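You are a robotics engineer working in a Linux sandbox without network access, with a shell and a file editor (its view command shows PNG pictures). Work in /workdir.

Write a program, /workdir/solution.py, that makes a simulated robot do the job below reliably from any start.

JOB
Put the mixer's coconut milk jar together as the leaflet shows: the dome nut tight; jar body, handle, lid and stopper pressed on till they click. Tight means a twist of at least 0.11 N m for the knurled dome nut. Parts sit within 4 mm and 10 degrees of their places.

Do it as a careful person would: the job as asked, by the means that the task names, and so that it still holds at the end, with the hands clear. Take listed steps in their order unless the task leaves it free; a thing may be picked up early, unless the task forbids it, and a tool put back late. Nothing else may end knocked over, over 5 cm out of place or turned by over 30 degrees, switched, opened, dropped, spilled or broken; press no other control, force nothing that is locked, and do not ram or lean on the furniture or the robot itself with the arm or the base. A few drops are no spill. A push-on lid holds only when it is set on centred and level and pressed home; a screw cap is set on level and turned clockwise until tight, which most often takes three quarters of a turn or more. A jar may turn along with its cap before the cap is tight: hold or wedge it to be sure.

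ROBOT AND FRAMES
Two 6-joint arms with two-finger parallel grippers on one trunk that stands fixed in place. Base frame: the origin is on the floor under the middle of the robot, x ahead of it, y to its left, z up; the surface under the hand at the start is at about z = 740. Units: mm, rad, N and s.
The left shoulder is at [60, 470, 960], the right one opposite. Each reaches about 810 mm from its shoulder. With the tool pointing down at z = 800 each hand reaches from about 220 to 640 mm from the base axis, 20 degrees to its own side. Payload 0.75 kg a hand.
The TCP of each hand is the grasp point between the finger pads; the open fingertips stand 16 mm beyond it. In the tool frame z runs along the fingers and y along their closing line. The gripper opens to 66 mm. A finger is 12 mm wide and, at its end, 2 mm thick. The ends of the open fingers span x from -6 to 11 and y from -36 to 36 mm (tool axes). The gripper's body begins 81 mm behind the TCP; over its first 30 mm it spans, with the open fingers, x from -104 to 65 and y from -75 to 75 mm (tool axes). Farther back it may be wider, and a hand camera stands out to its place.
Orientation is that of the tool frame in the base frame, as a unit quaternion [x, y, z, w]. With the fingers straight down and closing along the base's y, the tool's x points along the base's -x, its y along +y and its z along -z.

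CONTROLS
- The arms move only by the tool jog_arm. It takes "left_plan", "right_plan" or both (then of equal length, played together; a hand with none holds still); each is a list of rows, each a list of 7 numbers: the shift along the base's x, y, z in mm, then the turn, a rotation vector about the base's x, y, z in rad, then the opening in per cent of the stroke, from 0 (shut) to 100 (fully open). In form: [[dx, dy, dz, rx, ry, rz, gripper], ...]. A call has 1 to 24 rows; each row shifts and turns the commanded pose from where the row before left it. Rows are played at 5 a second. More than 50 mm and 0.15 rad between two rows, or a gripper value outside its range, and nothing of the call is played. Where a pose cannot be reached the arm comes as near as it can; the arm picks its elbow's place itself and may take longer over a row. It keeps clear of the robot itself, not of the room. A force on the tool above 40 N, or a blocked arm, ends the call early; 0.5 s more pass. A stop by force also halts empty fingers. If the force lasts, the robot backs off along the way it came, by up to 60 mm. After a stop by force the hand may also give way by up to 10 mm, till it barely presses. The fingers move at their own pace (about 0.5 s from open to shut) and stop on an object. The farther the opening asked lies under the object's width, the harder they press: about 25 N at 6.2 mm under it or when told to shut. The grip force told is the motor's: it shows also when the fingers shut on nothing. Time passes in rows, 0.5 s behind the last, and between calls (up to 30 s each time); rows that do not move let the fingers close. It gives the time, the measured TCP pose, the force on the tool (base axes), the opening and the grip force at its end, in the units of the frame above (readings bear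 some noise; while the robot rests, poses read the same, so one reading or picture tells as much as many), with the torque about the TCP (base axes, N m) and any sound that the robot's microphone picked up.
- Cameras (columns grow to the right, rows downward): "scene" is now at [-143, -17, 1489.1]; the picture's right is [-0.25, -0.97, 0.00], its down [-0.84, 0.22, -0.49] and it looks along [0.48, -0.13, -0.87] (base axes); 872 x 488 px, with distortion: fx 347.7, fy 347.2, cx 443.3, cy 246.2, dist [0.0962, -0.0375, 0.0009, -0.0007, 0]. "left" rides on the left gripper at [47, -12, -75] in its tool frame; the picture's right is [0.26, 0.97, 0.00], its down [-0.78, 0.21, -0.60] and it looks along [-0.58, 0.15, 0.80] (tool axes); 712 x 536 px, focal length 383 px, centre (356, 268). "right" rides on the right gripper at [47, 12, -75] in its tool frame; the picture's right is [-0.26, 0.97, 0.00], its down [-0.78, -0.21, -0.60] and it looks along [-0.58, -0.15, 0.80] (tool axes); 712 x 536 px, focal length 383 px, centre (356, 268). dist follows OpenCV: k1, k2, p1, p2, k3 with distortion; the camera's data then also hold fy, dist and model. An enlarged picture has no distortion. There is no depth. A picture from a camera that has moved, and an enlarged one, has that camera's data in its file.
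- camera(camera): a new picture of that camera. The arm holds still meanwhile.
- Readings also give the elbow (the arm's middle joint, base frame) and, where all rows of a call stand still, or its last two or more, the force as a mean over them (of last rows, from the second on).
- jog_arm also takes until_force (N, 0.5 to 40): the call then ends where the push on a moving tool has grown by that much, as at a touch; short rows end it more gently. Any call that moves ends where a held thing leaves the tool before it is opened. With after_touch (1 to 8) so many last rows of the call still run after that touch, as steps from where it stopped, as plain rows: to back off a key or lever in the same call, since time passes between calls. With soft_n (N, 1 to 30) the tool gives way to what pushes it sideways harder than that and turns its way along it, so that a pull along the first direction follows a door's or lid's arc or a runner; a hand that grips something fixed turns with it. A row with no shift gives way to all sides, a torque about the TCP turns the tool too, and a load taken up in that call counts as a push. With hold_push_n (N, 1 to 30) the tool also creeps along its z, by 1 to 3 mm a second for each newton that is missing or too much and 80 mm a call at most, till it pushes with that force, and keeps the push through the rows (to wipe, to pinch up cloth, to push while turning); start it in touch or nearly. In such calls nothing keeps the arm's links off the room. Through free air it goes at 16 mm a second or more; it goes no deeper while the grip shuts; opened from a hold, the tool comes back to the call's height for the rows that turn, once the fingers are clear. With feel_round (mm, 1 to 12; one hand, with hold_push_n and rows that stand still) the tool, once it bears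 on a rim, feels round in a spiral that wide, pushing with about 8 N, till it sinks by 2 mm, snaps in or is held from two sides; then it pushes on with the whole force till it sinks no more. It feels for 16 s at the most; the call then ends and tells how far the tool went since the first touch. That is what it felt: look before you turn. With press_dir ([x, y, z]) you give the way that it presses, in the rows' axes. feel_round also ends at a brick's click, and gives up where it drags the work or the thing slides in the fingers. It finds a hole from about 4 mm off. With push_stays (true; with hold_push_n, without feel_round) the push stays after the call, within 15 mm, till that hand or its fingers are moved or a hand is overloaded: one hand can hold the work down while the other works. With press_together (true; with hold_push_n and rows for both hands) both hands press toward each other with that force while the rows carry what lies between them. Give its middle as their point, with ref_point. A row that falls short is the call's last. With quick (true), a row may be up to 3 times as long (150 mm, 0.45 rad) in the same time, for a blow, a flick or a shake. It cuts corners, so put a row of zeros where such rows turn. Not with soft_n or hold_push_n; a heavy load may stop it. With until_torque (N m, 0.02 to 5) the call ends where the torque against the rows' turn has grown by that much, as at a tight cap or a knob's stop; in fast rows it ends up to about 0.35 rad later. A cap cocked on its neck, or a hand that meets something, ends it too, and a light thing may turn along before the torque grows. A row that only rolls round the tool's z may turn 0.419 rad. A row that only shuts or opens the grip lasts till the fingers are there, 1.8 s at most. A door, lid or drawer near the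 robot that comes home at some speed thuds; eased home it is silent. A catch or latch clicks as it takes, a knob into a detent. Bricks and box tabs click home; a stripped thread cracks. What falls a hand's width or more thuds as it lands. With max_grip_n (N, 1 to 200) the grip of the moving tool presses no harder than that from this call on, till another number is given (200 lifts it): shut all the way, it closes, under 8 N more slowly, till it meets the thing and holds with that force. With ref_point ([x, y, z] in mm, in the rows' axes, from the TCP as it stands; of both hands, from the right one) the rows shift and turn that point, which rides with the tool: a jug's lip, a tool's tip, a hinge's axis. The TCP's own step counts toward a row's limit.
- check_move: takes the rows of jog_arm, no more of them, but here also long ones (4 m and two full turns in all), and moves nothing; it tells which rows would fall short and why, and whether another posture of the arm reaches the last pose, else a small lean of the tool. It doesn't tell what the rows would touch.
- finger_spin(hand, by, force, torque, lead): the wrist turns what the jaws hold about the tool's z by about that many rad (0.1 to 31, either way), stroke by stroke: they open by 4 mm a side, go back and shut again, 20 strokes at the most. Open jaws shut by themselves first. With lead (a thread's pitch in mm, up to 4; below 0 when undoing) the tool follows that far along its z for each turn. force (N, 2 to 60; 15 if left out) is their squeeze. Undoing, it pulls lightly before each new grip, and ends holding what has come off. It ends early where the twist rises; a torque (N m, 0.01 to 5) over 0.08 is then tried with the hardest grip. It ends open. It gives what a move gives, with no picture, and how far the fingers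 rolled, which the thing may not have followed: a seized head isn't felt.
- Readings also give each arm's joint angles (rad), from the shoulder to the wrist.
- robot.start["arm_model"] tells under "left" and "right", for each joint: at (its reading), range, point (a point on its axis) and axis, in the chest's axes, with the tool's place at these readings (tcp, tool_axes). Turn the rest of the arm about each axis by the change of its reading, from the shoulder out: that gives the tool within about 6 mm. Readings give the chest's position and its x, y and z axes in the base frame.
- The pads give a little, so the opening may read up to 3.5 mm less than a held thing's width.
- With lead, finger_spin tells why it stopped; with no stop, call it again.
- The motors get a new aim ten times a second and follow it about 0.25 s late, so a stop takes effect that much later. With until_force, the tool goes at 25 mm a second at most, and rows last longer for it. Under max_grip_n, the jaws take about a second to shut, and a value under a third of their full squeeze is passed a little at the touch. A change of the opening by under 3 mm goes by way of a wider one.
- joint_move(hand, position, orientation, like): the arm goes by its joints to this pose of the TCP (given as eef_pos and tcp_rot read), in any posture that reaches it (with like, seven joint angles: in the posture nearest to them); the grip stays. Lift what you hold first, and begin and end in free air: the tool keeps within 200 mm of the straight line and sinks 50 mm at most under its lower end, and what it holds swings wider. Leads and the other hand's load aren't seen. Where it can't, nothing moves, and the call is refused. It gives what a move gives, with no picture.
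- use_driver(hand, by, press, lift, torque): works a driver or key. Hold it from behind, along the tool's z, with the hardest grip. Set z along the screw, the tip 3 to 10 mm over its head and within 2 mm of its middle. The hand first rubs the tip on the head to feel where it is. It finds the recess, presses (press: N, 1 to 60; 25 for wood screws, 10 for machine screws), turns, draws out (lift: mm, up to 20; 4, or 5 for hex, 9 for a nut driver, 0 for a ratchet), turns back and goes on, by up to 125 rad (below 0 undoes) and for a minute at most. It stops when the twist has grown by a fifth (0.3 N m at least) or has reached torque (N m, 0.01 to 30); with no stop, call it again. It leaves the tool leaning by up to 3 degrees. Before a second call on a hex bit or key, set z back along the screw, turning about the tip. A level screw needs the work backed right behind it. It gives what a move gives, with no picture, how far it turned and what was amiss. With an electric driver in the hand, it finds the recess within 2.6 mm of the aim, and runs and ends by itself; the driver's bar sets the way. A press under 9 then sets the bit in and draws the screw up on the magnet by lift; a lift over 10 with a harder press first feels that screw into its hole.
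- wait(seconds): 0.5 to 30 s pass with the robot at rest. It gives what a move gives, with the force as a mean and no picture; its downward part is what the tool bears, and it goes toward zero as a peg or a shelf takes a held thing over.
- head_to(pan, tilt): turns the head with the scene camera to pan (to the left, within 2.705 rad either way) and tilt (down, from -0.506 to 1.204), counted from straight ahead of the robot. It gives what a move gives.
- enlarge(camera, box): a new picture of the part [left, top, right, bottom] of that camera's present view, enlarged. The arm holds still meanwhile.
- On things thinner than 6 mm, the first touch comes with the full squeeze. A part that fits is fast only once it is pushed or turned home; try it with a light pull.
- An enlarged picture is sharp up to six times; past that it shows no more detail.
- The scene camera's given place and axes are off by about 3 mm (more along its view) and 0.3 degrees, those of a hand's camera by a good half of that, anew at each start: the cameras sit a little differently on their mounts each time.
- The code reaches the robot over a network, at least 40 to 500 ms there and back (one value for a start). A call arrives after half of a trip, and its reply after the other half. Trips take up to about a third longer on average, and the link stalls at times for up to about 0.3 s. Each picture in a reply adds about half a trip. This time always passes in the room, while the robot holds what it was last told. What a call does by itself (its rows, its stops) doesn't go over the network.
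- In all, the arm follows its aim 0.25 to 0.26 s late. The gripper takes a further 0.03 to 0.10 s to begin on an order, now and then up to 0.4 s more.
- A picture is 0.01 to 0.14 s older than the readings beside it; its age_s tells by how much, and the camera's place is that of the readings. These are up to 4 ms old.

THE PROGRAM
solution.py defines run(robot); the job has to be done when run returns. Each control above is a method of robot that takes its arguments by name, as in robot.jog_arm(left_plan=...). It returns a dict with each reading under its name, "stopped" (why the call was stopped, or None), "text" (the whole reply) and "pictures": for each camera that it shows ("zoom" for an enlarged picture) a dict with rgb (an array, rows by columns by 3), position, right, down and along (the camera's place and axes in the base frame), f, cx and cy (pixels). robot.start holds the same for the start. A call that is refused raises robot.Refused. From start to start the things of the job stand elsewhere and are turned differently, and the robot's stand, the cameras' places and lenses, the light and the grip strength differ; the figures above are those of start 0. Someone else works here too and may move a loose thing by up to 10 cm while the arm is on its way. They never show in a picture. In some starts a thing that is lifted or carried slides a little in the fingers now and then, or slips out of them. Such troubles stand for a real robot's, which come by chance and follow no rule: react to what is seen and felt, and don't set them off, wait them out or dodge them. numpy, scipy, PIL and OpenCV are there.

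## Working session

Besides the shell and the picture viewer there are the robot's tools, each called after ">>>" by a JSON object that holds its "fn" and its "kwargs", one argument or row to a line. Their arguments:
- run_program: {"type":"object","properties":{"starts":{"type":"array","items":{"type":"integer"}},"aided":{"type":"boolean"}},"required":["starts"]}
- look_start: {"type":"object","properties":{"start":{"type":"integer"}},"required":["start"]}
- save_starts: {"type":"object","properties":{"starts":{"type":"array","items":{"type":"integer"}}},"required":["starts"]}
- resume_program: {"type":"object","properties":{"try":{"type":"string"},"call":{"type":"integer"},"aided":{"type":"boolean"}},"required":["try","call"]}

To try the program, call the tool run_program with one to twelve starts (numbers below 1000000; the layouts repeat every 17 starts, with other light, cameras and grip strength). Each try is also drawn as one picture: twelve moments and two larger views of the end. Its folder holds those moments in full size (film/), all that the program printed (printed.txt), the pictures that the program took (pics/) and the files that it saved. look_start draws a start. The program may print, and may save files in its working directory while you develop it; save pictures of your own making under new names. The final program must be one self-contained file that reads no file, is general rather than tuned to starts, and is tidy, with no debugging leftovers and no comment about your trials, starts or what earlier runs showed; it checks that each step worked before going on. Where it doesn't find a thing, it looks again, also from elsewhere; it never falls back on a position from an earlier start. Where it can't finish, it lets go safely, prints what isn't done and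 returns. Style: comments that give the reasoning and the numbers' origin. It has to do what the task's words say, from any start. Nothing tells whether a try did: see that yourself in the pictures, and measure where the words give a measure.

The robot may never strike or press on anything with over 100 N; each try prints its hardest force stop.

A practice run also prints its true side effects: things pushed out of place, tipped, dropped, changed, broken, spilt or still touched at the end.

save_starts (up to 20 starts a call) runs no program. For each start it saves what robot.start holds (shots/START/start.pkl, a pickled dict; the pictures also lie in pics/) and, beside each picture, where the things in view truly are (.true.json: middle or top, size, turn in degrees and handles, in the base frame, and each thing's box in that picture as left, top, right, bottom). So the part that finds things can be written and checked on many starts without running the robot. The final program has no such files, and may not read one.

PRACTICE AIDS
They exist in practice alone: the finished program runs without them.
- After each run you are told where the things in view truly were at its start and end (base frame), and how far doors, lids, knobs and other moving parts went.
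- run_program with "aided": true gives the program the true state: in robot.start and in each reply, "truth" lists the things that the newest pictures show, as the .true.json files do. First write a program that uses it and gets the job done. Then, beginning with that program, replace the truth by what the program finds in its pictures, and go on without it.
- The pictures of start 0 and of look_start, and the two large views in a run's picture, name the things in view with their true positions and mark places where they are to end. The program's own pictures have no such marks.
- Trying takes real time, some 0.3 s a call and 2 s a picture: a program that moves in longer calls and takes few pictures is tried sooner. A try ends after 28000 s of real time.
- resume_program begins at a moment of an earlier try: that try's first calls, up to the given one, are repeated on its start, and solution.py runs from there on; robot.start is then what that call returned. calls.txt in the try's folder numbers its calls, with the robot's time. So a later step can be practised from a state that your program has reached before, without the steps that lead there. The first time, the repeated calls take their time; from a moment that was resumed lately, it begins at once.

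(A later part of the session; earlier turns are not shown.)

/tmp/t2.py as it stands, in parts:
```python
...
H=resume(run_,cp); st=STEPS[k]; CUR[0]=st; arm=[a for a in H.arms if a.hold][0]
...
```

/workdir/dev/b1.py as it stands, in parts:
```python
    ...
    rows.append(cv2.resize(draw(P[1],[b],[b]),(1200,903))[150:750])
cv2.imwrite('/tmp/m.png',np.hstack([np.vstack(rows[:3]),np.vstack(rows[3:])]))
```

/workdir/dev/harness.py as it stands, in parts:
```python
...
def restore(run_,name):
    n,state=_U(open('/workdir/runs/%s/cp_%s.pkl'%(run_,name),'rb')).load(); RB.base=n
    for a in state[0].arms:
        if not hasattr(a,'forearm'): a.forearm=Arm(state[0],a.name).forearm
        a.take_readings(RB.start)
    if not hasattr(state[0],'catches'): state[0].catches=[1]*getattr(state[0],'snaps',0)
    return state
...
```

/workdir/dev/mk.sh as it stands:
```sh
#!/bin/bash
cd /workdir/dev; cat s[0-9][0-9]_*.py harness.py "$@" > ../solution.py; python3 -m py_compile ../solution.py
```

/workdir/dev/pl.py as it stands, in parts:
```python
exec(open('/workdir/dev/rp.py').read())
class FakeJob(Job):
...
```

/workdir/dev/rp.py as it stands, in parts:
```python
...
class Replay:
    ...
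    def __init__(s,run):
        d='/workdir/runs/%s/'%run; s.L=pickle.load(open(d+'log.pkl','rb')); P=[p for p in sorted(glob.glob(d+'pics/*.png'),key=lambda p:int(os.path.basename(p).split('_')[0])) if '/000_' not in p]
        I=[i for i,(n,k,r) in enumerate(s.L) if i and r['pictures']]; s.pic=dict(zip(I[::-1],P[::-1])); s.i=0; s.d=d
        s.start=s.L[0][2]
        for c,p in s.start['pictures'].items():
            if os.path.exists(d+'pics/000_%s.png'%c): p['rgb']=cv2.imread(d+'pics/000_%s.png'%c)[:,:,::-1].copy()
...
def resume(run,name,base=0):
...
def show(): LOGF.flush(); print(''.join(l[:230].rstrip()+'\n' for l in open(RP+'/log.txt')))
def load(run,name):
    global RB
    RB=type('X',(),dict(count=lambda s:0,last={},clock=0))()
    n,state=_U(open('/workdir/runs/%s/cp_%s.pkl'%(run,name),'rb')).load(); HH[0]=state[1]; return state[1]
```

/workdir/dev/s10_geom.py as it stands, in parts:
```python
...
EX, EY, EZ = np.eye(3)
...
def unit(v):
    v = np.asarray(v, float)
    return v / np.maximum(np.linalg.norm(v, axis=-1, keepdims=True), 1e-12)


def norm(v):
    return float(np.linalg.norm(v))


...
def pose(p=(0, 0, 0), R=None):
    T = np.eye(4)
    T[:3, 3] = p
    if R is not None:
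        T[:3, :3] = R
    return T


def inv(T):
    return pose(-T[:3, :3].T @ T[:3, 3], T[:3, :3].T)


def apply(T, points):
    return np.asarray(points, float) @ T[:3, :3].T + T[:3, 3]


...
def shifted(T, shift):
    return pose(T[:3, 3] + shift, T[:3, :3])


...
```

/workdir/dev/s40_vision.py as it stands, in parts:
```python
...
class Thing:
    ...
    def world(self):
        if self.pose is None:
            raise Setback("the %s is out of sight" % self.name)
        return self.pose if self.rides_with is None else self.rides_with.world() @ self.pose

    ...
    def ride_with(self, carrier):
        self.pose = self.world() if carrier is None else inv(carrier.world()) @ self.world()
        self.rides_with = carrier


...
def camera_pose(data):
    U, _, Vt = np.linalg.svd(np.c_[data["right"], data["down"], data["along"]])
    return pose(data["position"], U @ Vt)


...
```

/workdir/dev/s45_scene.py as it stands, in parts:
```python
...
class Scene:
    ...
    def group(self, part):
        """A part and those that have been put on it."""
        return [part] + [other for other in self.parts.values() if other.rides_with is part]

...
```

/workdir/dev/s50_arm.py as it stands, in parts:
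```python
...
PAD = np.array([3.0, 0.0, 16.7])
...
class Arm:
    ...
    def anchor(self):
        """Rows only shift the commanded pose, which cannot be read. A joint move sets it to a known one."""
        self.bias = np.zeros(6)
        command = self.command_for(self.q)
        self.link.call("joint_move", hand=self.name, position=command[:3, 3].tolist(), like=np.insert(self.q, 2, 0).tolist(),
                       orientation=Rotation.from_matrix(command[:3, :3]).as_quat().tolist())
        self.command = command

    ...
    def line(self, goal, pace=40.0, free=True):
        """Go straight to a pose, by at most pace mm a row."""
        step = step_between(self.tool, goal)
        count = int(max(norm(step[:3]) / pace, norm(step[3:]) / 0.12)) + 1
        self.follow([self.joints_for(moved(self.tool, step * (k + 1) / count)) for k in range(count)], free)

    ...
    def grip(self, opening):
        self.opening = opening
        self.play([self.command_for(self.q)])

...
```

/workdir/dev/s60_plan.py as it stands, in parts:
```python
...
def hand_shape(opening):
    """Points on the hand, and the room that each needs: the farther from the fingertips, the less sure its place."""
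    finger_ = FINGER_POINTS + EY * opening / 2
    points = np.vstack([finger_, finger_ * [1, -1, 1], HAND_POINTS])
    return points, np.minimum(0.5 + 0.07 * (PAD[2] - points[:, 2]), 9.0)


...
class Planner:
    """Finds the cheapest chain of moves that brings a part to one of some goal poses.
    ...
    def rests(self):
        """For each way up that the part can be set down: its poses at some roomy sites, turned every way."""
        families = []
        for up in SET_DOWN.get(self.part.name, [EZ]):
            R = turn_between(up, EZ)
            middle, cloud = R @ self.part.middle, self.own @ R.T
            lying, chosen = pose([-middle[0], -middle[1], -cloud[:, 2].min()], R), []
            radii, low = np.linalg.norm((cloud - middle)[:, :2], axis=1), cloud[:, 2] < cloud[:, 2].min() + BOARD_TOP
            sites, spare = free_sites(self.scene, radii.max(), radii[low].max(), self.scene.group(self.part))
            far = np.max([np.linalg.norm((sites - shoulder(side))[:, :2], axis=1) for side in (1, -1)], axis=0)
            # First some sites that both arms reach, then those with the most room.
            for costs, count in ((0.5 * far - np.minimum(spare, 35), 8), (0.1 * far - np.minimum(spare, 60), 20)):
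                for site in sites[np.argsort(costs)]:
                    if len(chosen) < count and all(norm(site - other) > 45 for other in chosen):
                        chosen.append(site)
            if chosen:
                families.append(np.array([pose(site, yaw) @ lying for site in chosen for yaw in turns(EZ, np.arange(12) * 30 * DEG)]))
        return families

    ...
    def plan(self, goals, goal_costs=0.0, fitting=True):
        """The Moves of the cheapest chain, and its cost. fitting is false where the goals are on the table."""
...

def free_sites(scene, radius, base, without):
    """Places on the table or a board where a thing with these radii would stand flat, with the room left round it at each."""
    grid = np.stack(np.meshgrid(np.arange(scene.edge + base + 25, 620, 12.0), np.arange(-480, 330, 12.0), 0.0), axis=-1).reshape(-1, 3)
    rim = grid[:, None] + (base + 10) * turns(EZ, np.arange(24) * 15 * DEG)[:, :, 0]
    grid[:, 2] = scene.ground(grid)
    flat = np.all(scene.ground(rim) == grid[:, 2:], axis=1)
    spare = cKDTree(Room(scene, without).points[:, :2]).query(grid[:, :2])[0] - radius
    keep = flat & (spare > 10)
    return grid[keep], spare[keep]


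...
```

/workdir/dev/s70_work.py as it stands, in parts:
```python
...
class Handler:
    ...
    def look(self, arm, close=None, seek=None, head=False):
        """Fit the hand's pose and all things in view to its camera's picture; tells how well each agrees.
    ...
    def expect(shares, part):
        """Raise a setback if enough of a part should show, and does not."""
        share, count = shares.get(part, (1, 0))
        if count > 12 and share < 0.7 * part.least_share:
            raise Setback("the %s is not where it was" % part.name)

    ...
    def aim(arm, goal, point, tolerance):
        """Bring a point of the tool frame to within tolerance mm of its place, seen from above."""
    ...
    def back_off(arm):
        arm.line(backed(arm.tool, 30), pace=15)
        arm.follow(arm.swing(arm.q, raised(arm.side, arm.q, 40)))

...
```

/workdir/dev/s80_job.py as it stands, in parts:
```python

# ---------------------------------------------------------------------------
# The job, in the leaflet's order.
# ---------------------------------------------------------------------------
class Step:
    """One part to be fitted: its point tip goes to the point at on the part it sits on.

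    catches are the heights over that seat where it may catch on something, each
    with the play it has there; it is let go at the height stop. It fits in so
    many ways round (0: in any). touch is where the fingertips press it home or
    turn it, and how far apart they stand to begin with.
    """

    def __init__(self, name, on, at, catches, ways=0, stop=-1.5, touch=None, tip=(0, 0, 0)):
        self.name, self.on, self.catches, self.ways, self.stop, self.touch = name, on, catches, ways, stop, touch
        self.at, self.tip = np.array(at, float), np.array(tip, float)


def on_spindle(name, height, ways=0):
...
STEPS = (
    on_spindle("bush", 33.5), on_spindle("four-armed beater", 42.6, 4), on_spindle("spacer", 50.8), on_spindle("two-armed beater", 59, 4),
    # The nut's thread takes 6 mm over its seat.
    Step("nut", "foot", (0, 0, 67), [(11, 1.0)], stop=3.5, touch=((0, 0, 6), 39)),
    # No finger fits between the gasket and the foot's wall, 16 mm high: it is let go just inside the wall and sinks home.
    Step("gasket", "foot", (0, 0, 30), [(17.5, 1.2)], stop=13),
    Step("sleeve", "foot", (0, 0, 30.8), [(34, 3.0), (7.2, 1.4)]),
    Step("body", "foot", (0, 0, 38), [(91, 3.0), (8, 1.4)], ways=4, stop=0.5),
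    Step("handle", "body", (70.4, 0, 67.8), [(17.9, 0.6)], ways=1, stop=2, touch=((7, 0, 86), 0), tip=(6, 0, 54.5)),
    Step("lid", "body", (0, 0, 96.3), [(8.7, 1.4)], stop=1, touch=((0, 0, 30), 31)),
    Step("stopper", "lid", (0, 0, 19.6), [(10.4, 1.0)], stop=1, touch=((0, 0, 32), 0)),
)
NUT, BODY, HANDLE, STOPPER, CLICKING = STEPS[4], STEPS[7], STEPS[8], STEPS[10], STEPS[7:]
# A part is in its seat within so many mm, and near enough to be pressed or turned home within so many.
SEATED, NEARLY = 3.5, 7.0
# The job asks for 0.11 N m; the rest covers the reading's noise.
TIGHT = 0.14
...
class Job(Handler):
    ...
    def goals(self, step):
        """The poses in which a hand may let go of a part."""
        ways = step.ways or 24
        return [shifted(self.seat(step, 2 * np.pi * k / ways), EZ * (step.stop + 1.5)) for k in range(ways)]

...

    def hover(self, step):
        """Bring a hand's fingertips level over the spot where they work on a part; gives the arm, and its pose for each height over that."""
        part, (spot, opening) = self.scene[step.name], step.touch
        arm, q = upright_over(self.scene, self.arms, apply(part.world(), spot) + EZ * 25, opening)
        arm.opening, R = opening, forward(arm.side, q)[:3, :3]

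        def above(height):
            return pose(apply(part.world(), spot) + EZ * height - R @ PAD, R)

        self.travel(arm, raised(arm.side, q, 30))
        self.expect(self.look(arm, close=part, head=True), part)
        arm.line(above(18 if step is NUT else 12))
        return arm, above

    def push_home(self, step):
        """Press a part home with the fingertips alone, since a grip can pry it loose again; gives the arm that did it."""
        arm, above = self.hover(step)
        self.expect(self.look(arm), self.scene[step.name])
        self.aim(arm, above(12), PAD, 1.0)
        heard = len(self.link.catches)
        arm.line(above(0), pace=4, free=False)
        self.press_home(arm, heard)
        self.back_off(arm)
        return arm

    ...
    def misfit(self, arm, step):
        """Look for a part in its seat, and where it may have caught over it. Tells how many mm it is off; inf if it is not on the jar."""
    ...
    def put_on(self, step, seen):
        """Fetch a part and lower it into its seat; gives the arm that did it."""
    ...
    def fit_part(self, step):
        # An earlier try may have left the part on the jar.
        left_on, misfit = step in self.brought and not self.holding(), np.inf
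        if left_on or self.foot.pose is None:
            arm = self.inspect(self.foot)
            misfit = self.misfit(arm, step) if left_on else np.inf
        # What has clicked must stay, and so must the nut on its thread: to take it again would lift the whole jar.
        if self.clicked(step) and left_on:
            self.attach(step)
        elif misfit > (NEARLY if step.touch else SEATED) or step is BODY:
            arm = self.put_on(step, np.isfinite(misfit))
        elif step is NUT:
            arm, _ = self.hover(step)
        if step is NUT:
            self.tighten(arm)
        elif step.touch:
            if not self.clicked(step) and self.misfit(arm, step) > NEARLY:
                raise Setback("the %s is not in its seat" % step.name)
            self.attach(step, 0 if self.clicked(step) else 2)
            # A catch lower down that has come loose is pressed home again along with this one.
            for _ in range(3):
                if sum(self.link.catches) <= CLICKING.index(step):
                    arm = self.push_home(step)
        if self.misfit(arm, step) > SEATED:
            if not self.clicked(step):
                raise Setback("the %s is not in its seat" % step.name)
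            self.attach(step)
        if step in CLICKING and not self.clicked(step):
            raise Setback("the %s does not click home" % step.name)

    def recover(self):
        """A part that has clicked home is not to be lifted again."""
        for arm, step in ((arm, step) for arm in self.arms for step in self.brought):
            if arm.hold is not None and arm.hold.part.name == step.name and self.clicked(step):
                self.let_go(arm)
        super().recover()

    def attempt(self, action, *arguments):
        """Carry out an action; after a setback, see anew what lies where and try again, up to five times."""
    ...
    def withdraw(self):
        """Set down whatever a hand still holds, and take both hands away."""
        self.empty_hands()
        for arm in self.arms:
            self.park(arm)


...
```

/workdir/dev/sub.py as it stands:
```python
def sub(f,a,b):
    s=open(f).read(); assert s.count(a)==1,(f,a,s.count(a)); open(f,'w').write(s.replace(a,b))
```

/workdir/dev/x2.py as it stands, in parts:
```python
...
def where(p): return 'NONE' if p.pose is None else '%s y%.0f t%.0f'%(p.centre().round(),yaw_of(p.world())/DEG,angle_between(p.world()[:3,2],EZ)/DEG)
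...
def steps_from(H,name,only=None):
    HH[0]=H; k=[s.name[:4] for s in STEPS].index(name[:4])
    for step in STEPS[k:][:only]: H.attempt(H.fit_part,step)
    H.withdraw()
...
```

```bash
cd /workdir/dev; mkdir -p old/c12; cp s[0-9][0-9]_*.py x2.py old/c12/; cat > /tmp/e.py <<'E'
from sub import sub
J='s80_job.py'
sub(J,'''    many ways round (0: in any). touch is where the fingertips press it home or
    turn it, and how far apart they stand to begin with.
    """

    def __init__(self, name, on, at, catches, ways=0, stop=-1.5, touch=None, tip=(0, 0, 0)):
        self.name, self.on, self.catches, self.ways, self.stop, self.touch = name, on, catches, ways, stop, touch
        self.at, self.tip = np.array(at, float), np.array(tip, float)
''','''    many ways round (0: in any). touch is where the fingertips press it home or
    turn it, and how far apart they stand to begin with. If it is within nearly
    mm of its seat, they can bring it home without a new grip.
    """

    def __init__(self, name, on, at, catches, ways=0, stop=-1.5, touch=None, nearly=SEATED, tip=(0, 0, 0)):
        self.name, self.on, self.catches, self.ways, self.stop = name, on, catches, ways, stop
        self.touch, self.nearly, self.at, self.tip = touch, nearly, np.array(at, float), np.array(tip, float)
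''')
sub(J,'''# ---------------------------------------------------------------------------
class Step:''','''# ---------------------------------------------------------------------------
# A part counts as in its seat within so many mm; the job allows 4.
SEATED = 3.5


class Step:''')
sub(J,"touch=((0, 0, 6), 39))","touch=((0, 0, 6), 39), nearly=7)")
sub(J,"[(17.5, 1.2)], stop=13)","[(17.5, 1.2)], stop=13, nearly=25)")
sub(J,"touch=((7, 0, 86), 0), tip","touch=((7, 0, 86), 0), nearly=7, tip")
sub(J,"touch=((0, 0, 30), 31))","touch=((0, 0, 30), 31), nearly=7)")
sub(J,"touch=((0, 0, 32), 0))","touch=((0, 0, 32), 0), nearly=7)")
sub(J,'''NUT, BODY, HANDLE, STOPPER, CLICKING = STEPS[4], STEPS[7], STEPS[8], STEPS[10], STEPS[7:]
# A part is in its seat within so many mm, and near enough to be pressed or turned home within so many.
SEATED, NEARLY = 3.5, 7.0
''','''NUT, GASKET, BODY, HANDLE, STOPPER, CLICKING = STEPS[4], STEPS[5], STEPS[7], STEPS[8], STEPS[10], STEPS[7:]
''')
sub(J,'''    def hover(self, step):
        """Bring a hand's fingertips level over the spot where they work on a part; gives the arm, and its pose for each height over that."""
        part, (spot, opening) = self.scene[step.name], step.touch
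''','''    def hover(self, part, spot, opening):
        """Bring a hand's fingertips level over a spot on a part; gives the arm, and its pose for each height over that."""
''')
sub(J,'''        arm.line(above(18 if step is NUT else 12))
        return arm, above
''','''        arm.line(above(18 if part.name == "nut" else 12))
        self.expect(self.look(arm), part)
        self.aim(arm, above(18 if part.name == "nut" else 12), PAD, 1.0)
        return arm, above

    def tuck_in(self):
        """A gasket that hangs on the foot's wall is pushed off it by a fingertip, 3 mm over the wall's top; gives that arm."""
        cloud = apply(inv(self.foot.world()), self.scene["gasket"].cloud())
        radii = np.linalg.norm(cloud[:, :2], axis=1)
        worst = np.argmax(radii + cloud[:, 2])
        out = unit(cloud[worst] * [1, 1, 0])
        arm, above = self.hover(self.foot, out * (radii[worst] + 10) + EZ * 49, 0)
        arm.line(above(0), pace=6)
        arm.line(shifted(above(0), self.foot.world()[:3, :3] @ out * (34 - radii[worst])), pace=3, free=False)
        self.back_off(arm)
        return arm
''')
sub(J,'''        arm, above = self.hover(step)
        self.expect(self.look(arm), self.scene[step.name])
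        self.aim(arm, above(12), PAD, 1.0)
''','''        arm, above = self.hover(self.scene[step.name], *step.touch)
''')
sub(J,'''        elif misfit > (NEARLY if step.touch else SEATED) or step is BODY:
            arm = self.put_on(step, np.isfinite(misfit))
        elif step is NUT:
            arm, _ = self.hover(step)
''','''        elif misfit > step.nearly or step is BODY:
            arm = self.put_on(step, np.isfinite(misfit))
        elif step is NUT:
            arm, _ = self.hover(self.scene["nut"], *step.touch)
        elif step is GASKET and misfit > SEATED:
            arm = self.tuck_in()
''')
sub(J,"self.misfit(arm, step) > NEARLY","self.misfit(arm, step) > step.nearly")
P='s60_plan.py'
sub(P,'''            sites, spare = free_sites(self.scene, radii.max(), radii[low].max(), self.scene.group(self.part))
''','''            # A round part on its side may roll: it needs more level ground about it, and 110 mm to the table's edge.
            rolls = not self.part.period and up[2] < 1
            sites, spare = free_sites(self.scene, radii.max(), radii[low].max() + 20 * rolls, self.scene.group(self.part), 110 * rolls)
''')
sub(P,'''def free_sites(scene, radius, base, without):
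    """Places on the table or a board where a thing with these radii would stand flat, with the room left round it at each."""
    grid = np.stack(np.meshgrid(np.arange(scene.edge + base + 25, 620, 12.0), np.arange(-480, 330, 12.0), 0.0), axis=-1).reshape(-1, 3)
''','''def free_sites(scene, radius, base, without, from_edge=0):
    """Places on the table or a board where a thing with these radii would stand flat, with the room left round it at each."""
    nearest = scene.edge + max(base + 25, from_edge)
    grid = np.stack(np.meshgrid(np.arange(nearest, 620, 12.0), np.arange(-480, 330, 12.0), 0.0), axis=-1).reshape(-1, 3)
''')
E
PYTHONPATH=. python3 /tmp/e.py; cat pl.py | head -60
cat > /tmp/t.py <<'E'
exec(open('/workdir/dev/rp.py').read())
for run in ('050_start52','049_start57','049_start62','045_start18','045_start23','045_start28','046_start35'):
    try: H=resume(run,'stop')
    except Exception as e: print(run,repr(e)[:50]); continue
    p=H.scene['stopper']; st=STEPS[10]
    if p.pose is None: continue
    P=Planner(H.scene,H.arms,p); print(run,where(p),[len(f)//12 for f in P.rests()])
    try: P.plan(H.goals(st))
    except Setback as e: print(e)
show()
E
OMP_NUM_THREADS=1 python3 /tmp/t.py 2>&1 | tail -30
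```

```text
exec(open('/workdir/dev/rp.py').read())
class FakeJob(Job):
    def __init__(H,s):
        H.scene=Scene(); H.scene.edge,P=pickle.load(open('/workdir/dev/scn%d.pkl'%s,'rb'))
        for n,T in P.items(): H.scene[n].pose=T
        H.arms=[Arm(None,n) for n in SIDE]
        for a in H.arms: a.q=inverse(a.side,pose([340,-490*a.side-30,1060],TOOL_DOWN)); a.width=66; a.update()
        H.foot,H.site,H.done,H.brought=H.scene['foot'],np.zeros(3),[],{}
    def inspect(H,p): pass
    def fetch(H,part,goals,goal_costs=0.0,fitting=True,seen=False):
        for k in range(7):
            m,c=Planner(H.scene,H.arms,part).plan(goals(),goal_costs,fitting)
            m=m[1] if m[0].in_air else m[0]; part.pose=m.goal
            if m.final: return m
        raise Setback('loop')
    def set_down(H,m): pass
def flip(p,up,sc):
    c=p.centre(); R=turn_between(up,EZ); p.pose=pose(c-R@p.middle,R); p.pose[2,3]+=sc.ground(c[None])[0]-p.cloud()[:,2].min()
if __name__=='__main__':
  for s in map(int,sys.argv[1:]):
    H=FakeJob(s); lg('#### start',s,'edge',H.scene.edge,'foot',where(H.foot))
    if s==24: flip(H.scene['nut'],-EZ,H.scene)
    if s==19: flip(H.scene['nut'],EX,H.scene)
    if s==30: flip(H.scene['sleeve'],EZ,H.scene)
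    try: H.site_foot()
    except Setback as e: lg('FAIL foot',e)
    for st in STEPS:
        p=H.scene[st.name]
        try:
            n=LOGF.tell(); costs=H.body_turn_costs() if st is BODY else 0.0
            if st is BODY: LOGF.seek(n); LOGF.truncate(); lg(' body costs',costs)
            H.fetch(p,lambda:H.goals(st),costs)
        except Setback as e: lg('FAIL',st.name,e,where(p))
        H.brought[st]=inv(H.foot.world())@H.seat(st); H.attach(st)
        if st.touch:
            try: a,q=upright_over(H.scene,H.arms,apply(p.world(),st.touch[0])+EZ*25,st.touch[1]); lg('   over',st.name,a.name,round(angle_between(forward(a.side,q)[:3,2],-EZ)/DEG),q)
            except Setback as e: lg('FAIL over',st.name)
  LOGF.flush(); open('/workdir/dev/pl%s.txt'%sys.argv[1],'w').write(open(LOGF.name).read())
050_start52 [ 484. -479.  755.] y-90 t119 [20, 20, 20]
049_start57 [ 561. -340.  757.] y20 t115 [20, 20, 20]
049_start62 [ 603. -246.  756.] y12 t119 [20, 20, 20]
045_start18 [ 481. -478.  756.] y0 t0 [20, 20, 20]
045_start23 FileNotFoundError(2, 'No such file or directory')
045_start28 [ 611. -250.  757.] y16 t118 [20, 20, 20]
046_start35 [ 482. -483.  756.] y-90 t119 [20, 20, 20]
 PLAN stopper 9.2s cost 21.5 (r 882 19>48 [532. -25.][0.8 0.  0.6]) (l 575 36>20 [370. -30.])
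 PLAN stopper 5.4s cost 21.9 (r 881 5>58 [ 472. -205.][0.8 0.  0.6]) (r 194 33>20 [ 322. -177.])
 PLAN stopper 7.4s cost 28.5 (r 870 11>9 [448. -26.][ 0.9  0.  -0.5]) (l 866 31>38 [496.   1.][0.8 0.  0.6]) (r 229 32>20 [ 333. -144.])
 PLAN stopper 4.3s cost 7.5 (r 366 10>10 [386. -31.])
 PLAN stopper 7.3s cost 27.9 (r 879 12>9 [351. -24.][ 0.9  0.  -0.5]) (l 866 31>38 [436. 107.][0.8 0.  0.6]) (r 194 33>20 [ 467. -151.])
 PLAN stopper 21.0s cost 23.0 (r 234 49>70 [452. -94.])
```

```bash
cd /workdir/dev; cat > e53.py <<'E'
def main(rb):
    if rb.start['clock']<900:
        link,H=restore('050_start53','in_gask'); HH[0]=H; RB.base=485
        for a in H.arms: a.hold=None; a.opening=a.width
        H.scene['gasket'].ride_with(None)
        for a in H.arms: a.anchor()
        H.recover()
        H.attempt(H.fit_part,GASKET); H.withdraw()
    else:
        link,H=restore('050_start52','stop'); steps_from(H,'stop')
E
./mk.sh x2.py e53.py
```

```text
(no output)
```

>>> {"fn": "resume_program", "kwargs": {
  "try": "050_start53",
  "call": 485,
  "aided": true
}}

```text
start 53: the program ran to its end; ended at 923 s after 89 calls; force stops 0; side effects: none; picture: runs/051_start53/film.png
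truly, at the start (base frame, mm): jar foot middle [361.0, -80.0, 779.0], turned -106.0 degrees; black seal bush middle [309.0, -264.0, 763.0], turned -88.0 degrees; four-armed beater middle [314.0, -394.0, 763.0], turned -88.0 degrees; brass spacer middle [374.0, -262.0, 763.0], turned -88.0 degrees; two-armed beater middle [393.0, -391.0, 763.0], turned -88.0 degrees; red gasket middle [536.0, -416.0, 756.0], turned 146.0 degrees; filter sleeve middle [501.0, 348.0, 795.0], turned 135.0 degrees; knurled dome nut middle [470.0, -154.0, 752.0], turned -4.0 degrees; jar body middle [555.0, 109.0, 804.0], turned 116.0 degrees; jar handle middle [487.0, -2.0, 755.0], turned -22.0 degrees; milk jar lid middle [361.0, 208.0, 767.0], turned 98.0 degrees; white stopper middle [624.0, -102.0, 756.0], turned 77.0 degrees; jar parts board middle [438.0, 180.0, 788.0], turned -90.0 degrees; beater parts board middle [412.0, -335.0, 753.0], turned -88.0 degrees
truly, at the end (base frame, mm): jar foot middle [303.0, -114.0, 779.0], turned 116.0 degrees; black seal bush middle [302.0, -113.0, 778.0], turned 126.0 degrees; four-armed beater middle [302.0, -113.0, 787.0], turned 116.0 degrees; brass spacer middle [302.0, -114.0, 795.0], turned 129.0 degrees; two-armed beater middle [302.0, -114.0, 803.0], turned 25.0 degrees; red gasket middle [328.0, -637.0, 744.0], turned -64.0 degrees; filter sleeve middle [501.0, 348.0, 795.0], turned 135.0 degrees; knurled dome nut middle [303.0, -114.0, 817.0], turned 108.0 degrees; jar body middle [555.0, 109.0, 804.0], turned 116.0 degrees; jar handle middle [487.0, -2.0, 755.0], turned -22.0 degrees; milk jar lid middle [361.0, 208.0, 767.0], turned 98.0 degrees; white stopper middle [624.0, -102.0, 756.0], turned 77.0 degrees; beater parts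 board middle [411.0, -336.0, 753.0], turned -88.0 degrees; red tape gun middle [572.0, 618.0, 769.0], turned 0.0 degrees; jar parts board middle [438.0, 180.0, 788.0], turned -90.0 degrees
the right arm was stopped: stopped in row 17 (right hand): the arm was blocked (hand on something outside); the commanded pose is now the measured one
the right arm was stopped: stopped in row 17 (right hand): the arm was blocked (hand on something outside); the commanded pose is now the measured one
the right arm was stopped: stopped in row 16 (right hand): the arm was blocked (hand on something outside); the commanded pose is now the measured one
the right arm was stopped: stopped in row 16 (right hand): the arm was blocked (hand on something outside); the commanded pose is now the measured one
the right arm was stopped: stopped in row 16 (right hand): the arm was blocked (hand on something outside); the commanded pose is now the measured one
EXC RuntimeError('dev abort')
```

>>> {"fn": "resume_program", "kwargs": {
  "try": "050_start52",
  "call": 665,
  "aided": true
}}

```text
start 52: the program ran to its end; ended at 1134 s after 91 calls; force stops 0; side effects: none; picture: runs/052_start52/film.png
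truly, at the start (base frame, mm): jar foot middle [476.0, -47.0, 779.0], turned -91.0 degrees; black seal bush middle [338.0, -240.0, 763.0], turned -90.0 degrees; four-armed beater middle [338.0, -370.0, 763.0], turned -90.0 degrees; brass spacer middle [403.0, -240.0, 763.0], turned -90.0 degrees; two-armed beater middle [418.0, -370.0, 763.0], turned -90.0 degrees; red gasket middle [335.0, -142.0, 744.0], turned 79.0 degrees; filter sleeve middle [323.0, 110.0, 801.0], turned -59.0 degrees; knurled dome nut middle [582.0, -81.0, 750.0], turned 82.0 degrees; jar body middle [506.0, 353.0, 799.0], turned -157.0 degrees; jar handle middle [629.0, 197.0, 751.0], turned 90.0 degrees; milk jar lid middle [320.0, 266.0, 767.0], turned 178.0 degrees; white stopper middle [479.0, -481.0, 755.0], turned 144.0 degrees; jar parts board middle [411.0, 179.0, 788.0], turned -93.0 degrees; beater parts board middle [438.0, -315.0, 753.0], turned -90.0 degrees
truly, at the end (base frame, mm): jar foot middle [369.0, -31.0, 779.0], turned 175.0 degrees; jar body middle [367.0, -41.0, 831.0], turned -103.0 degrees; jar handle middle [349.0, -118.0, 835.0], turned -103.0 degrees; milk jar lid middle [369.0, -31.0, 890.0], turned -6.0 degrees; white stopper middle [369.0, -31.0, 911.0], turned -65.0 degrees; beater parts board middle [437.0, -315.0, 753.0], turned -90.0 degrees; red tape gun middle [572.0, 618.0, 769.0], turned 0.0 degrees; jar parts board middle [411.0, 179.0, 788.0], turned -93.0 degrees
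truly, parts that move: brown carton right wall turns from 90 (shut) to 0 (open) degrees: 2 at the start, 2 to 2 on the way, 2 at the end
stop
```

```bash
cd /workdir; for r in $(ls -d runs/05[12]_*); do echo $r; sed 's/TRUE//; s/  */ /g; s/\[ /[/g' $r/log.txt | cut -c1-220; done
```

```text
runs/051_start53
RECOVER #487
SURVEY L1 #496 foot [302. -112. 779.] y26 t0; gasket [330. -634. 744.] y0 t0; sleeve [496. 349. 797.] y11 t12; body [555. 111. 804.] y115 t1; handle [486. 0. 754.] y-17 t60; lid [359. 210. 767.] y0 t0; stoppe [624. -99. 
===== gasket #496 t751
[cp gask call 496]
 L2 #498 r 0.6mm 0.2d | foot 0.92/206 0.5mm 0.0d 
 INSPECT L3 #501 8s foot [303. -112. 779.] y26 t0 -> [302. -112. 779.] y26 t0 ['0.72 t0', '0.72 t0', '0.69 t0', '0.62 t0'] r foot [303, -114, 779] y116.0 t0
 L4 #504 r 1.2mm 0.3d | foot 0.70/859 1.0mm 0.1d | gasket 0.18/262 3.1mm 2.1d off [0.7 -1. -2.8] rot [-0.2 -2.5 -0. ] r foot [303, -114, 779] y116.0 t0 | gasket [328, -637, 744] y-64.0 t180
 MISFIT inf
 #505 STOP stopped in row 17 (right hand): the arm was blocked (hand on something outside); the commanded pose is now the measured one
SETBACK #506 the right arm was stopped: stopped in row 17 (right hand): the arm was blocked (hand on something outside); the commanded pose is now the measured one @ ['fit_part', 'put_on', 'fetch', 'inspect', 'view', 'tr
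RECOVER #506
SURVEY L5 #513 foot [302. -113. 779.] y26 t0; gasket [331. -636. 744.] y0 t0; sleeve [497. 348. 797.] y12 t12; body [555. 111. 804.] y116 t1; handle [486. -1. 755.] y-21 t59; lid [359. 209. 767.] y0 t0; stoppe [624. -100
===== gasket #513 t783
 L6 #515 r 0.7mm 0.2d | foot 0.93/208 0.5mm 0.1d 
 INSPECT L7 #518 8s foot [303. -113. 779.] y26 t0 -> [302. -113. 779.] y26 t0 ['0.75 t0', '0.74 t0', '0.70 t0', '0.61 t0'] r foot [303, -114, 779] y116.0 t0
 L8 #521 r 1.3mm 0.2d | foot 0.71/877 0.8mm 0.1d | gasket 0.16/270 3.2mm 1.7d off [0.5 -0.7 -3.1] rot [0.1 -2.1 -0. ] r foot [303, -114, 779] y116.0 t0 | gasket [328, -637, 744] y-64.0 t180
 MISFIT inf
 #522 STOP stopped in row 17 (right hand): the arm was blocked (hand on something outside); the commanded pose is now the measured one
SETBACK #523 the right arm was stopped: stopped in row 17 (right hand): the arm was blocked (hand on something outside); the commanded pose is now the measured one @ ['fit_part', 'put_on', 'fetch', 'inspect', 'view', 'tr
RECOVER #523
SURVEY L9 #530 foot [302. -113. 779.] y26 t0; gasket [331. -636. 744.] y0 t0; sleeve [496. 348. 797.] y12 t12; body [555. 111. 804.] y116 t1; handle [486. -1. 755.] y-22 t59; lid [359. 209. 767.] y0 t0; stoppe [624. -100
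===== gasket #530 t812
 L10 #532 r 1.0mm 0.1d | foot 0.91/209 0.7mm 0.0d 
 INSPECT L11 #535 9s foot [303. -113. 779.] y26 t0 -> [302. -113. 779.] y26 t0 ['0.76 t0', '0.76 t0', '0.71 t0', '0.61 t0'] r foot [303, -114, 779] y116.0 t0
 L12 #538 r 1.4mm 0.3d | foot 0.71/885 1.0mm 0.1d | gasket 0.16/269 3.2mm 2.4d off [0.5 -0.9 -3.1] rot [0. -2.8 -0. ] r foot [303, -114, 779] y116.0 t0 | gasket [328, -637, 744] y-64.0 t180
 MISFIT inf
 #539 STOP stopped in row 16 (right hand): the arm was blocked (hand on something outside); the commanded pose is now the measured one
SETBACK #540 the right arm was stopped: stopped in row 16 (right hand): the arm was blocked (hand on something outside); the commanded pose is now the measured one @ ['fit_part', 'put_on', 'fetch', 'inspect', 'view', 'tr
RECOVER #540
SURVEY L13 #547 foot [302. -114. 779.] y26 t0; gasket [331. -637. 744.] y0 t0; sleeve [496. 347. 797.] y12 t12; body [555. 110. 803.] y116 t1; handle [486. -1. 755.] y-22 t59; lid [359. 208. 767.] y0 t0; stoppe [624. -10
===== gasket #547 t842
 L14 #549 r 1.2mm 0.1d | foot 0.93/207 0.8mm 0.1d 
 INSPECT L15 #552 15s foot [303. -113. 779.] y26 t0 -> [302. -113. 779.] y26 t0 ['0.75 t0', '0.75 t0', '0.70 t0', '0.64 t0'] r foot [303, -114, 779] y116.0 t0
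 L16 #555 r 1.5mm 0.3d | foot 0.71/892 1.4mm 0.1d | gasket 0.15/275 3.1mm 1.4d off [0.4 -0.5 -3. ] rot [0.1 -1.8 -0. ] r foot [303, -114, 779] y116.0 t0 | gasket [328, -637, 744] y-64.0 t180
 MISFIT inf
 #556 STOP stopped in row 16 (right hand): the arm was blocked (hand on something outside); the commanded pose is now the measured one
SETBACK #557 the right arm was stopped: stopped in row 16 (right hand): the arm was blocked (hand on something outside); the commanded pose is now the measured one @ ['fit_part', 'put_on', 'fetch', 'inspect', 'view', 'tr
RECOVER #557
SURVEY L17 #564 foot [302. -114. 779.] y26 t0; gasket [331. -637. 744.] y0 t0; sleeve [496. 347. 797.] y12 t12; body [555. 109. 804.] y115 t1; handle [486. -2. 755.] y-22 t59; lid [359. 207. 767.] y0 t0; stoppe [624. -10
===== gasket #564 t880
 L18 #566 r 1.3mm 0.1d | foot 0.92/210 1.0mm 0.2d 
 INSPECT L19 #569 16s foot [303. -114. 779.] y26 t0 -> [302. -114. 779.] y26 t0 ['0.76 t0', '0.75 t0', '0.70 t0', '0.62 t0'] r foot [303, -114, 779] y116.0 t0
 L20 #572 r 1.7mm 0.3d | foot 0.70/883 1.4mm 0.1d | gasket 0.16/270 3.0mm 2.5d off [0.5 -0.9 -2.8] rot [0.1 -2.9 -0. ] r foot [303, -114, 779] y116.0 t0 | gasket [328, -637, 744] y-64.0 t180
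 MISFIT inf
 #573 STOP stopped in row 16 (right hand): the arm was blocked (hand on something outside); the commanded pose is now the measured one
SETBACK #574 the right arm was stopped: stopped in row 16 (right hand): the arm was blocked (hand on something outside); the commanded pose is now the measured one @ ['fit_part', 'put_on', 'fetch', 'inspect', 'view', 'tr
Traceback (most recent call last):
 File "solution.py", line 2426, in run
 try: main(RB)
 ~~~~^^^^
 File "solution.py", line 2546, in main
 H.attempt(H.fit_part,GASKET); H.withdraw()
 ~~~~~~~~~^^^^^^^^^^^^^^^^^^^
 File "solution.py", line 2335, in attempt
 self.recover()
 ~~~~~~~~~~~~^^
 File "solution.py", line 2328, in recover
 super().recover()
 ~~~~~~~~~~~~~~~^^
 File "solution.py", line 2440, in <lambda>
 orig=getattr(cls,name); setattr(cls,name,lambda *a,**k:f(orig,*a,**k))
 ~^^^^^^^^^^^^^
 File "solution.py", line 2514, in _
 if NSET[0]>MAXSET[0]: raise RuntimeError('dev abort')
 ^^^^^^^^^^^^^^^^^^^^^^^^^^^^^^^
RuntimeError: dev abort

runs/052_start52
===== stopper #665 t0
[cp stop call 665]
 L1 #667 r 1.0mm 0.3d | stoppe 0.62/70 0.8mm 1.2d 
 INSPECT L2 #670 2s stopper [483. -479. 755.] y-90 t119 -> [483. -479. 755.] y-90 t118 ['0.62 t118', '0.62 t118', '0.26 t171', '0.23 t121'] topper [479, -481, 755] y144.0 t119
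 PLAN stopper 9.2s cost 21.5 (r 882 18>48 [532. -25.][0.8 0. 0.6]) (l 575 36>20 [370. -30.])
 L3 #674 r 0.0mm 0.0d | stoppe 0.79/394 0.6mm 1.1d 
 L4 #676 r 0.3mm 0.0d | stoppe 0.87/105 0.9mm 0.3d 
 L5 #678 r 0.1mm 0.0d | stoppe 0.86/115 0.5mm 0.1d 
 L6 #682 r 0.1mm 0.0d | stoppe 0.64/375 0.7mm 0.4d 
 TOOK w36.3 q [-0.19 0.56 1.74 0.41 0.97 1.06] inhand [0.7 -0.1 -0. -0.3 -0.7 -0.1] [484. -479. 782.] y-89 t119 topper [481, -482, 784] y145.0 t119
 L7 #686 r 1.3mm 0.4d | stoppe 0.56/373 0.4mm 0.8d 
 L8 #693 r 0.8mm 0.3d | stoppe 0.71/76 2.0mm 1.0d 
 INSPECT L9 #696 3s stopper [534. -10. 758.] y-90 t52 -> [534. -11. 758.] y-90 t53 ['0.59 t53', '0.58 t53', '0.24 t4', '0.23 t120'] topper [532, -13, 759] y40.0 t54
 PLAN stopper 4.1s cost 10.4 (l 575 37>20 [370. -30.])
 L10 #700 l 0.8mm 0.2d | stoppe 0.69/323 2.3mm 0.5d 
 L11 #702 l 0.7mm 0.2d | stoppe 0.80/91 0.5mm 0.2d 
 L12 #706 l 0.2mm 0.1d | stoppe 0.79/117 0.6mm 0.4d 
 L13 #711 l 0.1mm 0.0d | stoppe 0.68/330 1.6mm 3.3d 
 TOOK w17.9 q [0.7 0.99 1. 0.54 0.64 1.41] inhand [1. 0.7 0.7 -1.2 -3.9 0. ] [531. -10. 785.] y-91 t50 topper [531, -13, 785] y40.0 t48
 INSERT q [1.04 0.69 0.9 -0.04 1.25 0.02]
[cp in_stop call 713]
 L14 #715 l 0.5mm 0.2d | lid 0.86/228 0.2mm 0.3d | stoppe 0.57/255 0.3mm 0.9d off [2.2 0.8 29. ] rot [-0.2 -0.4 -0. ] ar lid [369, -31, 890] y-6.0 t0 | topper [371, -30, 940] y-65.0 t1
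 L15 #718 l 0.1mm 0.1d | lid 0.84/218 0.0mm 0.5d | stoppe 0.58/261 0.1mm 0.5d off [0.8 -0.3 17.3] rot [-0.2 -0.5 0. ] ar lid [369, -31, 890] y-6.0 t0 | topper [370, -31, 928] y-65.0 t1
 L16 #724 l 0.2mm 0.0d | lid 0.83/226 0.1mm 0.1d | stoppe 0.58/260 0.1mm 0.4d off [2.1 -1.5 17.5] rot [-0.8 -0.9 -0. ] ar lid [369, -31, 890] y-6.0 t0 | topper [371, -32, 928] y-65.0 t1
 L17 #730 l 0.1mm 0.0d | lid 0.83/214 0.1mm 0.1d | stoppe 0.57/259 0.1mm 0.2d off [0.2 -0.5 17.6] rot [-0.7 -0.7 -0. ] ar lid [369, -31, 890] y-6.0 t0 | topper [369, -31, 928] y-65.0 t0
 L18 #733 l 0.2mm 0.0d | lid 0.82/164 0.1mm 0.3d | stoppe 0.53/228 0.2mm 0.3d off [-0.3 0.2 2.5] rot [-0.5 0.1 -0. ] ar lid [369, -31, 890] y-6.0 t0 | topper [369, -30, 913] y-65.0 t1
 L19 #740 l 0.3mm 0.1d | lid 0.89/338 0.2mm 0.2d | stoppe 0.43/265 1.9mm 0.4d off [0.3 -0.3 1.9] rot [0.1 -0.4 0. ] ar lid [369, -31, 890] y-6.0 t0 | topper [369, -31, 913] y-65.0 t0
 MISFIT 1.8
 L20 #745 r 1.6mm 0.2d | lid 0.91/319 0.1mm 0.3d | stoppe 0.45/270 0.2mm 0.2d off [0.3 -0.1 1.8] rot [0.1 -0.1 0. ] ar lid [369, -31, 890] y-6.0 t0 | topper [369, -31, 913] y-65.0 t0
 L21 #747 r 0.1mm 0.1d | lid 0.97/89 0.1mm 0.1d | stoppe 0.49/54 0.0mm 0.0d off [0.4 -0.1 1.9] rot [0.1 -0.1 0. ] ar lid [369, -31, 890] y-6.0 t0 | topper [369, -31, 913] y-65.0 t0
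 #749 heard: snap []
 press 1 [-2.5 -2.2 4.3] [372.6 -29.3 945.4] w 0.0 ar lid [369, -31, 890] y-6.0 t0 | topper [369, -31, 911] y-65.0 t0
 L22 #755 r 0.2mm 0.1d | lid 0.91/334 0.2mm 0.3d | stoppe 0.45/271 0.5mm 0.8d off [0.3 0.3 0.2] rot [0.7 -0.3 -0. ] ar lid [369, -31, 890] y-6.0 t0 | topper [369, -31, 911] y-65.0 t0
 MISFIT 0.5
 DONE ar lid [369, -31, 890] y-6.0 t0 | topper [369, -31, 911] y-65.0 t0
```

View /workdir/runs/051_start53/film.png

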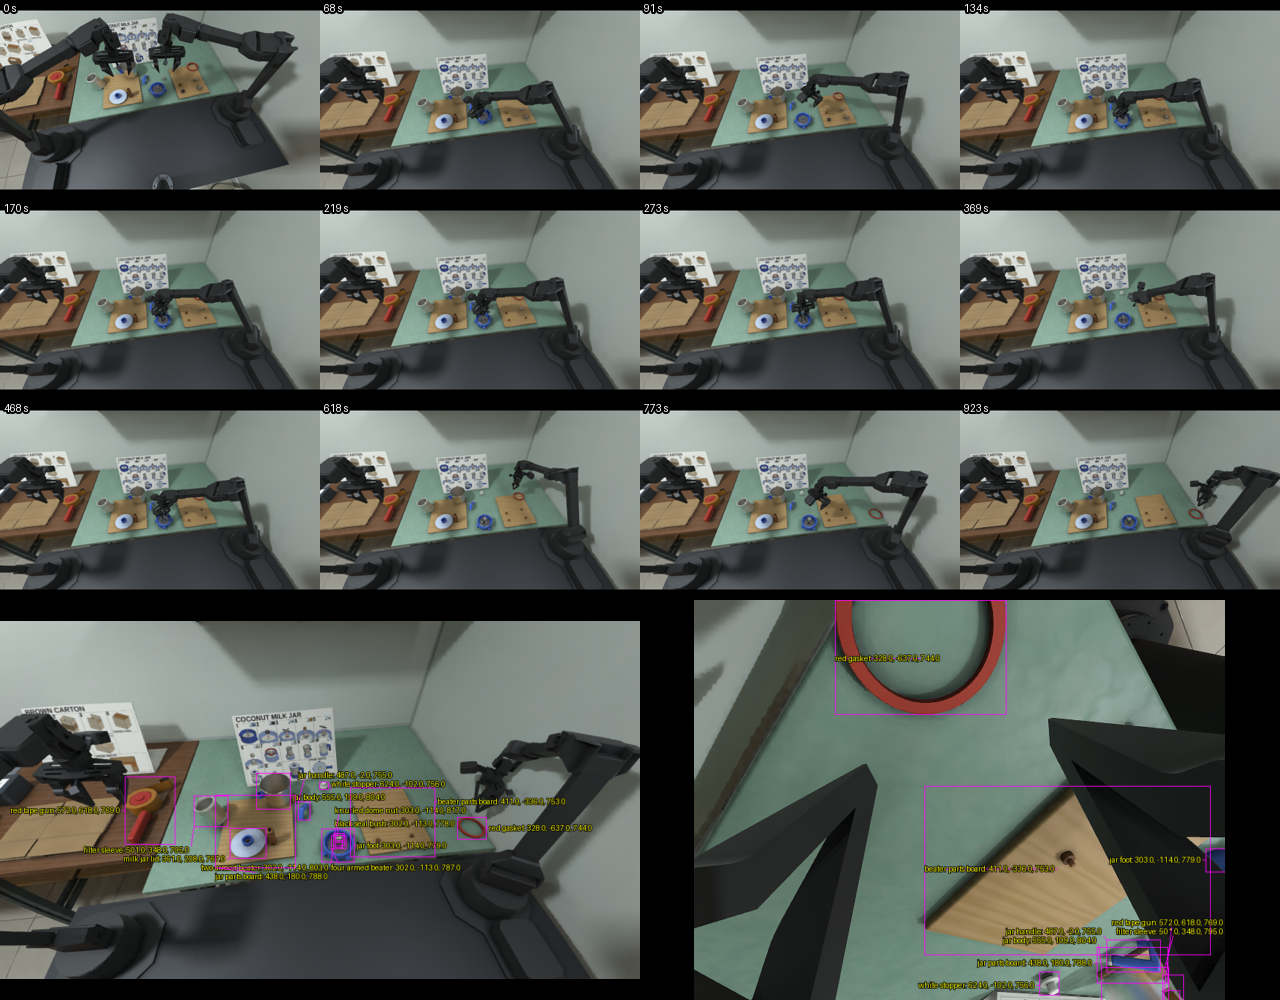

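```bash
cd /workdir; cat > /tmp/t.py <<'E'
exec(open('/workdir/dev/rp.py').read())
L=pickle.load(open('/workdir/runs/051_start53/log.pkl','rb'))
for i in (19,20,21,37,54):
    n,k,r=L[i]; print(i+485,n,r['stopped'],np.round(r['right_eef_pos']),np.round(r['right_elbow']),r['right_joint angles'],r['right_contact_force'],np.round(Rotation.from_quat(r['right_tcp_rot']).as_matrix(),2).T.tolist())
print(L[20][2]['text'][:600])
print(np.cumsum(np.array(L[20][1]['right_plan'])[:,:3],0).round())
E
OMP_NUM_THREADS=1 python3 /tmp/t.py 2>&1 | tail -50; ls runs/051_start53/film
```

```text
Traceback (most recent call last):
  File "/tmp/t.py", line 4, in <module>
    n,k,r=L[i]; print(i+485,n,r['stopped'],np.round(r['right_eef_pos']),np.round(r['right_elbow']),r['right_joint angles'],r['right_contact_force'],np.round(Rotation.from_quat(r['right_tcp_rot']).as_matrix(),2).T.tolist())
                                                    ~^^^^^^^^^^^^^^^^^
KeyError: 'right_eef_pos'
00_0s.png
01_68s.png
02_91s.png
03_134s.png
04_170s.png
05_219s.png
06_273s.png
07_369s.png
08_468s.png
09_618s.png
10_773s.png
11_923s.png
```

```bash
cd /workdir; cat > /tmp/t.py <<'E'
exec(open('/workdir/dev/rp.py').read())
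L=pickle.load(open('/workdir/runs/051_start53/log.pkl','rb'))
for i,(n,k,r) in enumerate(L):
    if r.get('stopped'):
        T=pose(r['right_eef_pos'],Rotation.from_quat(r['right_tcp_rot']).as_matrix())
        print(i+485,np.round(r['right_eef_pos']),np.round(r['right_elbow']),r['right_contact_force'],'min y of hand',apply(T,hand_shape(66)[0])[:,1].min().round())
print(sorted(glob.glob('/workdir/shots/*'))[:40])
ims=[]
for s in range(17):
    f='/workdir/shots/%d/start.pkl'%s
    if not os.path.exists(f): continue
    d=pickle.load(open(f,'rb'))['pictures']['scene']
    xs,ys=np.arange(100,1100,4.),np.arange(700,-1000,-4.)
    P=np.stack(np.meshgrid(xs[::-1],ys,740.,indexing='ij'),-1)[:,:,0]
    X=(P-d['position'])@np.array([d['right'],d['down'],d['along']]).T; fl=X[...,:2]/X[...,2:]; r2=(fl**2).sum(-1,keepdims=True); k=d['dist']
    px=(d['f']*fl*(1+k[0]*r2+k[1]*r2**2)+[d['cx'],d['cy']]).astype(np.float32)
    im=cv2.remap(d['rgb'][:,:,::-1].copy(),px[...,0],px[...,1],cv2.INTER_LINEAR)
    for y in (-600,-700,-800): cv2.line(im,(int((700-y)/4),0),(int((700-y)/4),20),(0,0,255),1)
    for x in (700,800,900): cv2.line(im,(0,int((1096-x)/4)),(20,int((1096-x)/4)),(0,0,255),1)
    cv2.putText(im,str(s),(30,15),0,0.5,(0,0,255)); ims.append(im)
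while len(ims)%3: ims.append(ims[0]*0)
cv2.imwrite('/tmp/m.png',np.vstack([np.hstack(ims[i:i+3]) for i in range(0,len(ims),3)]))
E
rm -f /tmp/m.png; OMP_NUM_THREADS=1 python3 /tmp/t.py 2>&1 | tail -50
```

```text
505 [ 354. -620.  856.] [ 182. -538. 1233.] [-1.0, 0.6, -0.4] min y of hand -704.0
522 [ 355. -620.  854.] [ 186. -536. 1230.] [1.1, -0.6, 0.3] min y of hand -704.0
539 [ 357. -620.  856.] [ 186. -535. 1233.] [0.7, -0.3, -0.9] min y of hand -704.0
556 [ 356. -621.  854.] [ 186. -539. 1233.] [0.8, -0.5, -0.7] min y of hand -705.0
573 [ 354. -620.  856.] [ 185. -535. 1232.] [-0.5, 0.6, 0.0] min y of hand -705.0
['/workdir/shots/0', '/workdir/shots/1', '/workdir/shots/10', '/workdir/shots/11', '/workdir/shots/12', '/workdir/shots/13', '/workdir/shots/14', '/workdir/shots/15', '/workdir/shots/16', '/workdir/shots/2', '/workdir/shots/3', '/workdir/shots/4', '/workdir/shots/5', '/workdir/shots/6', '/workdir/shots/7', '/workdir/shots/8', '/workdir/shots/9']
```

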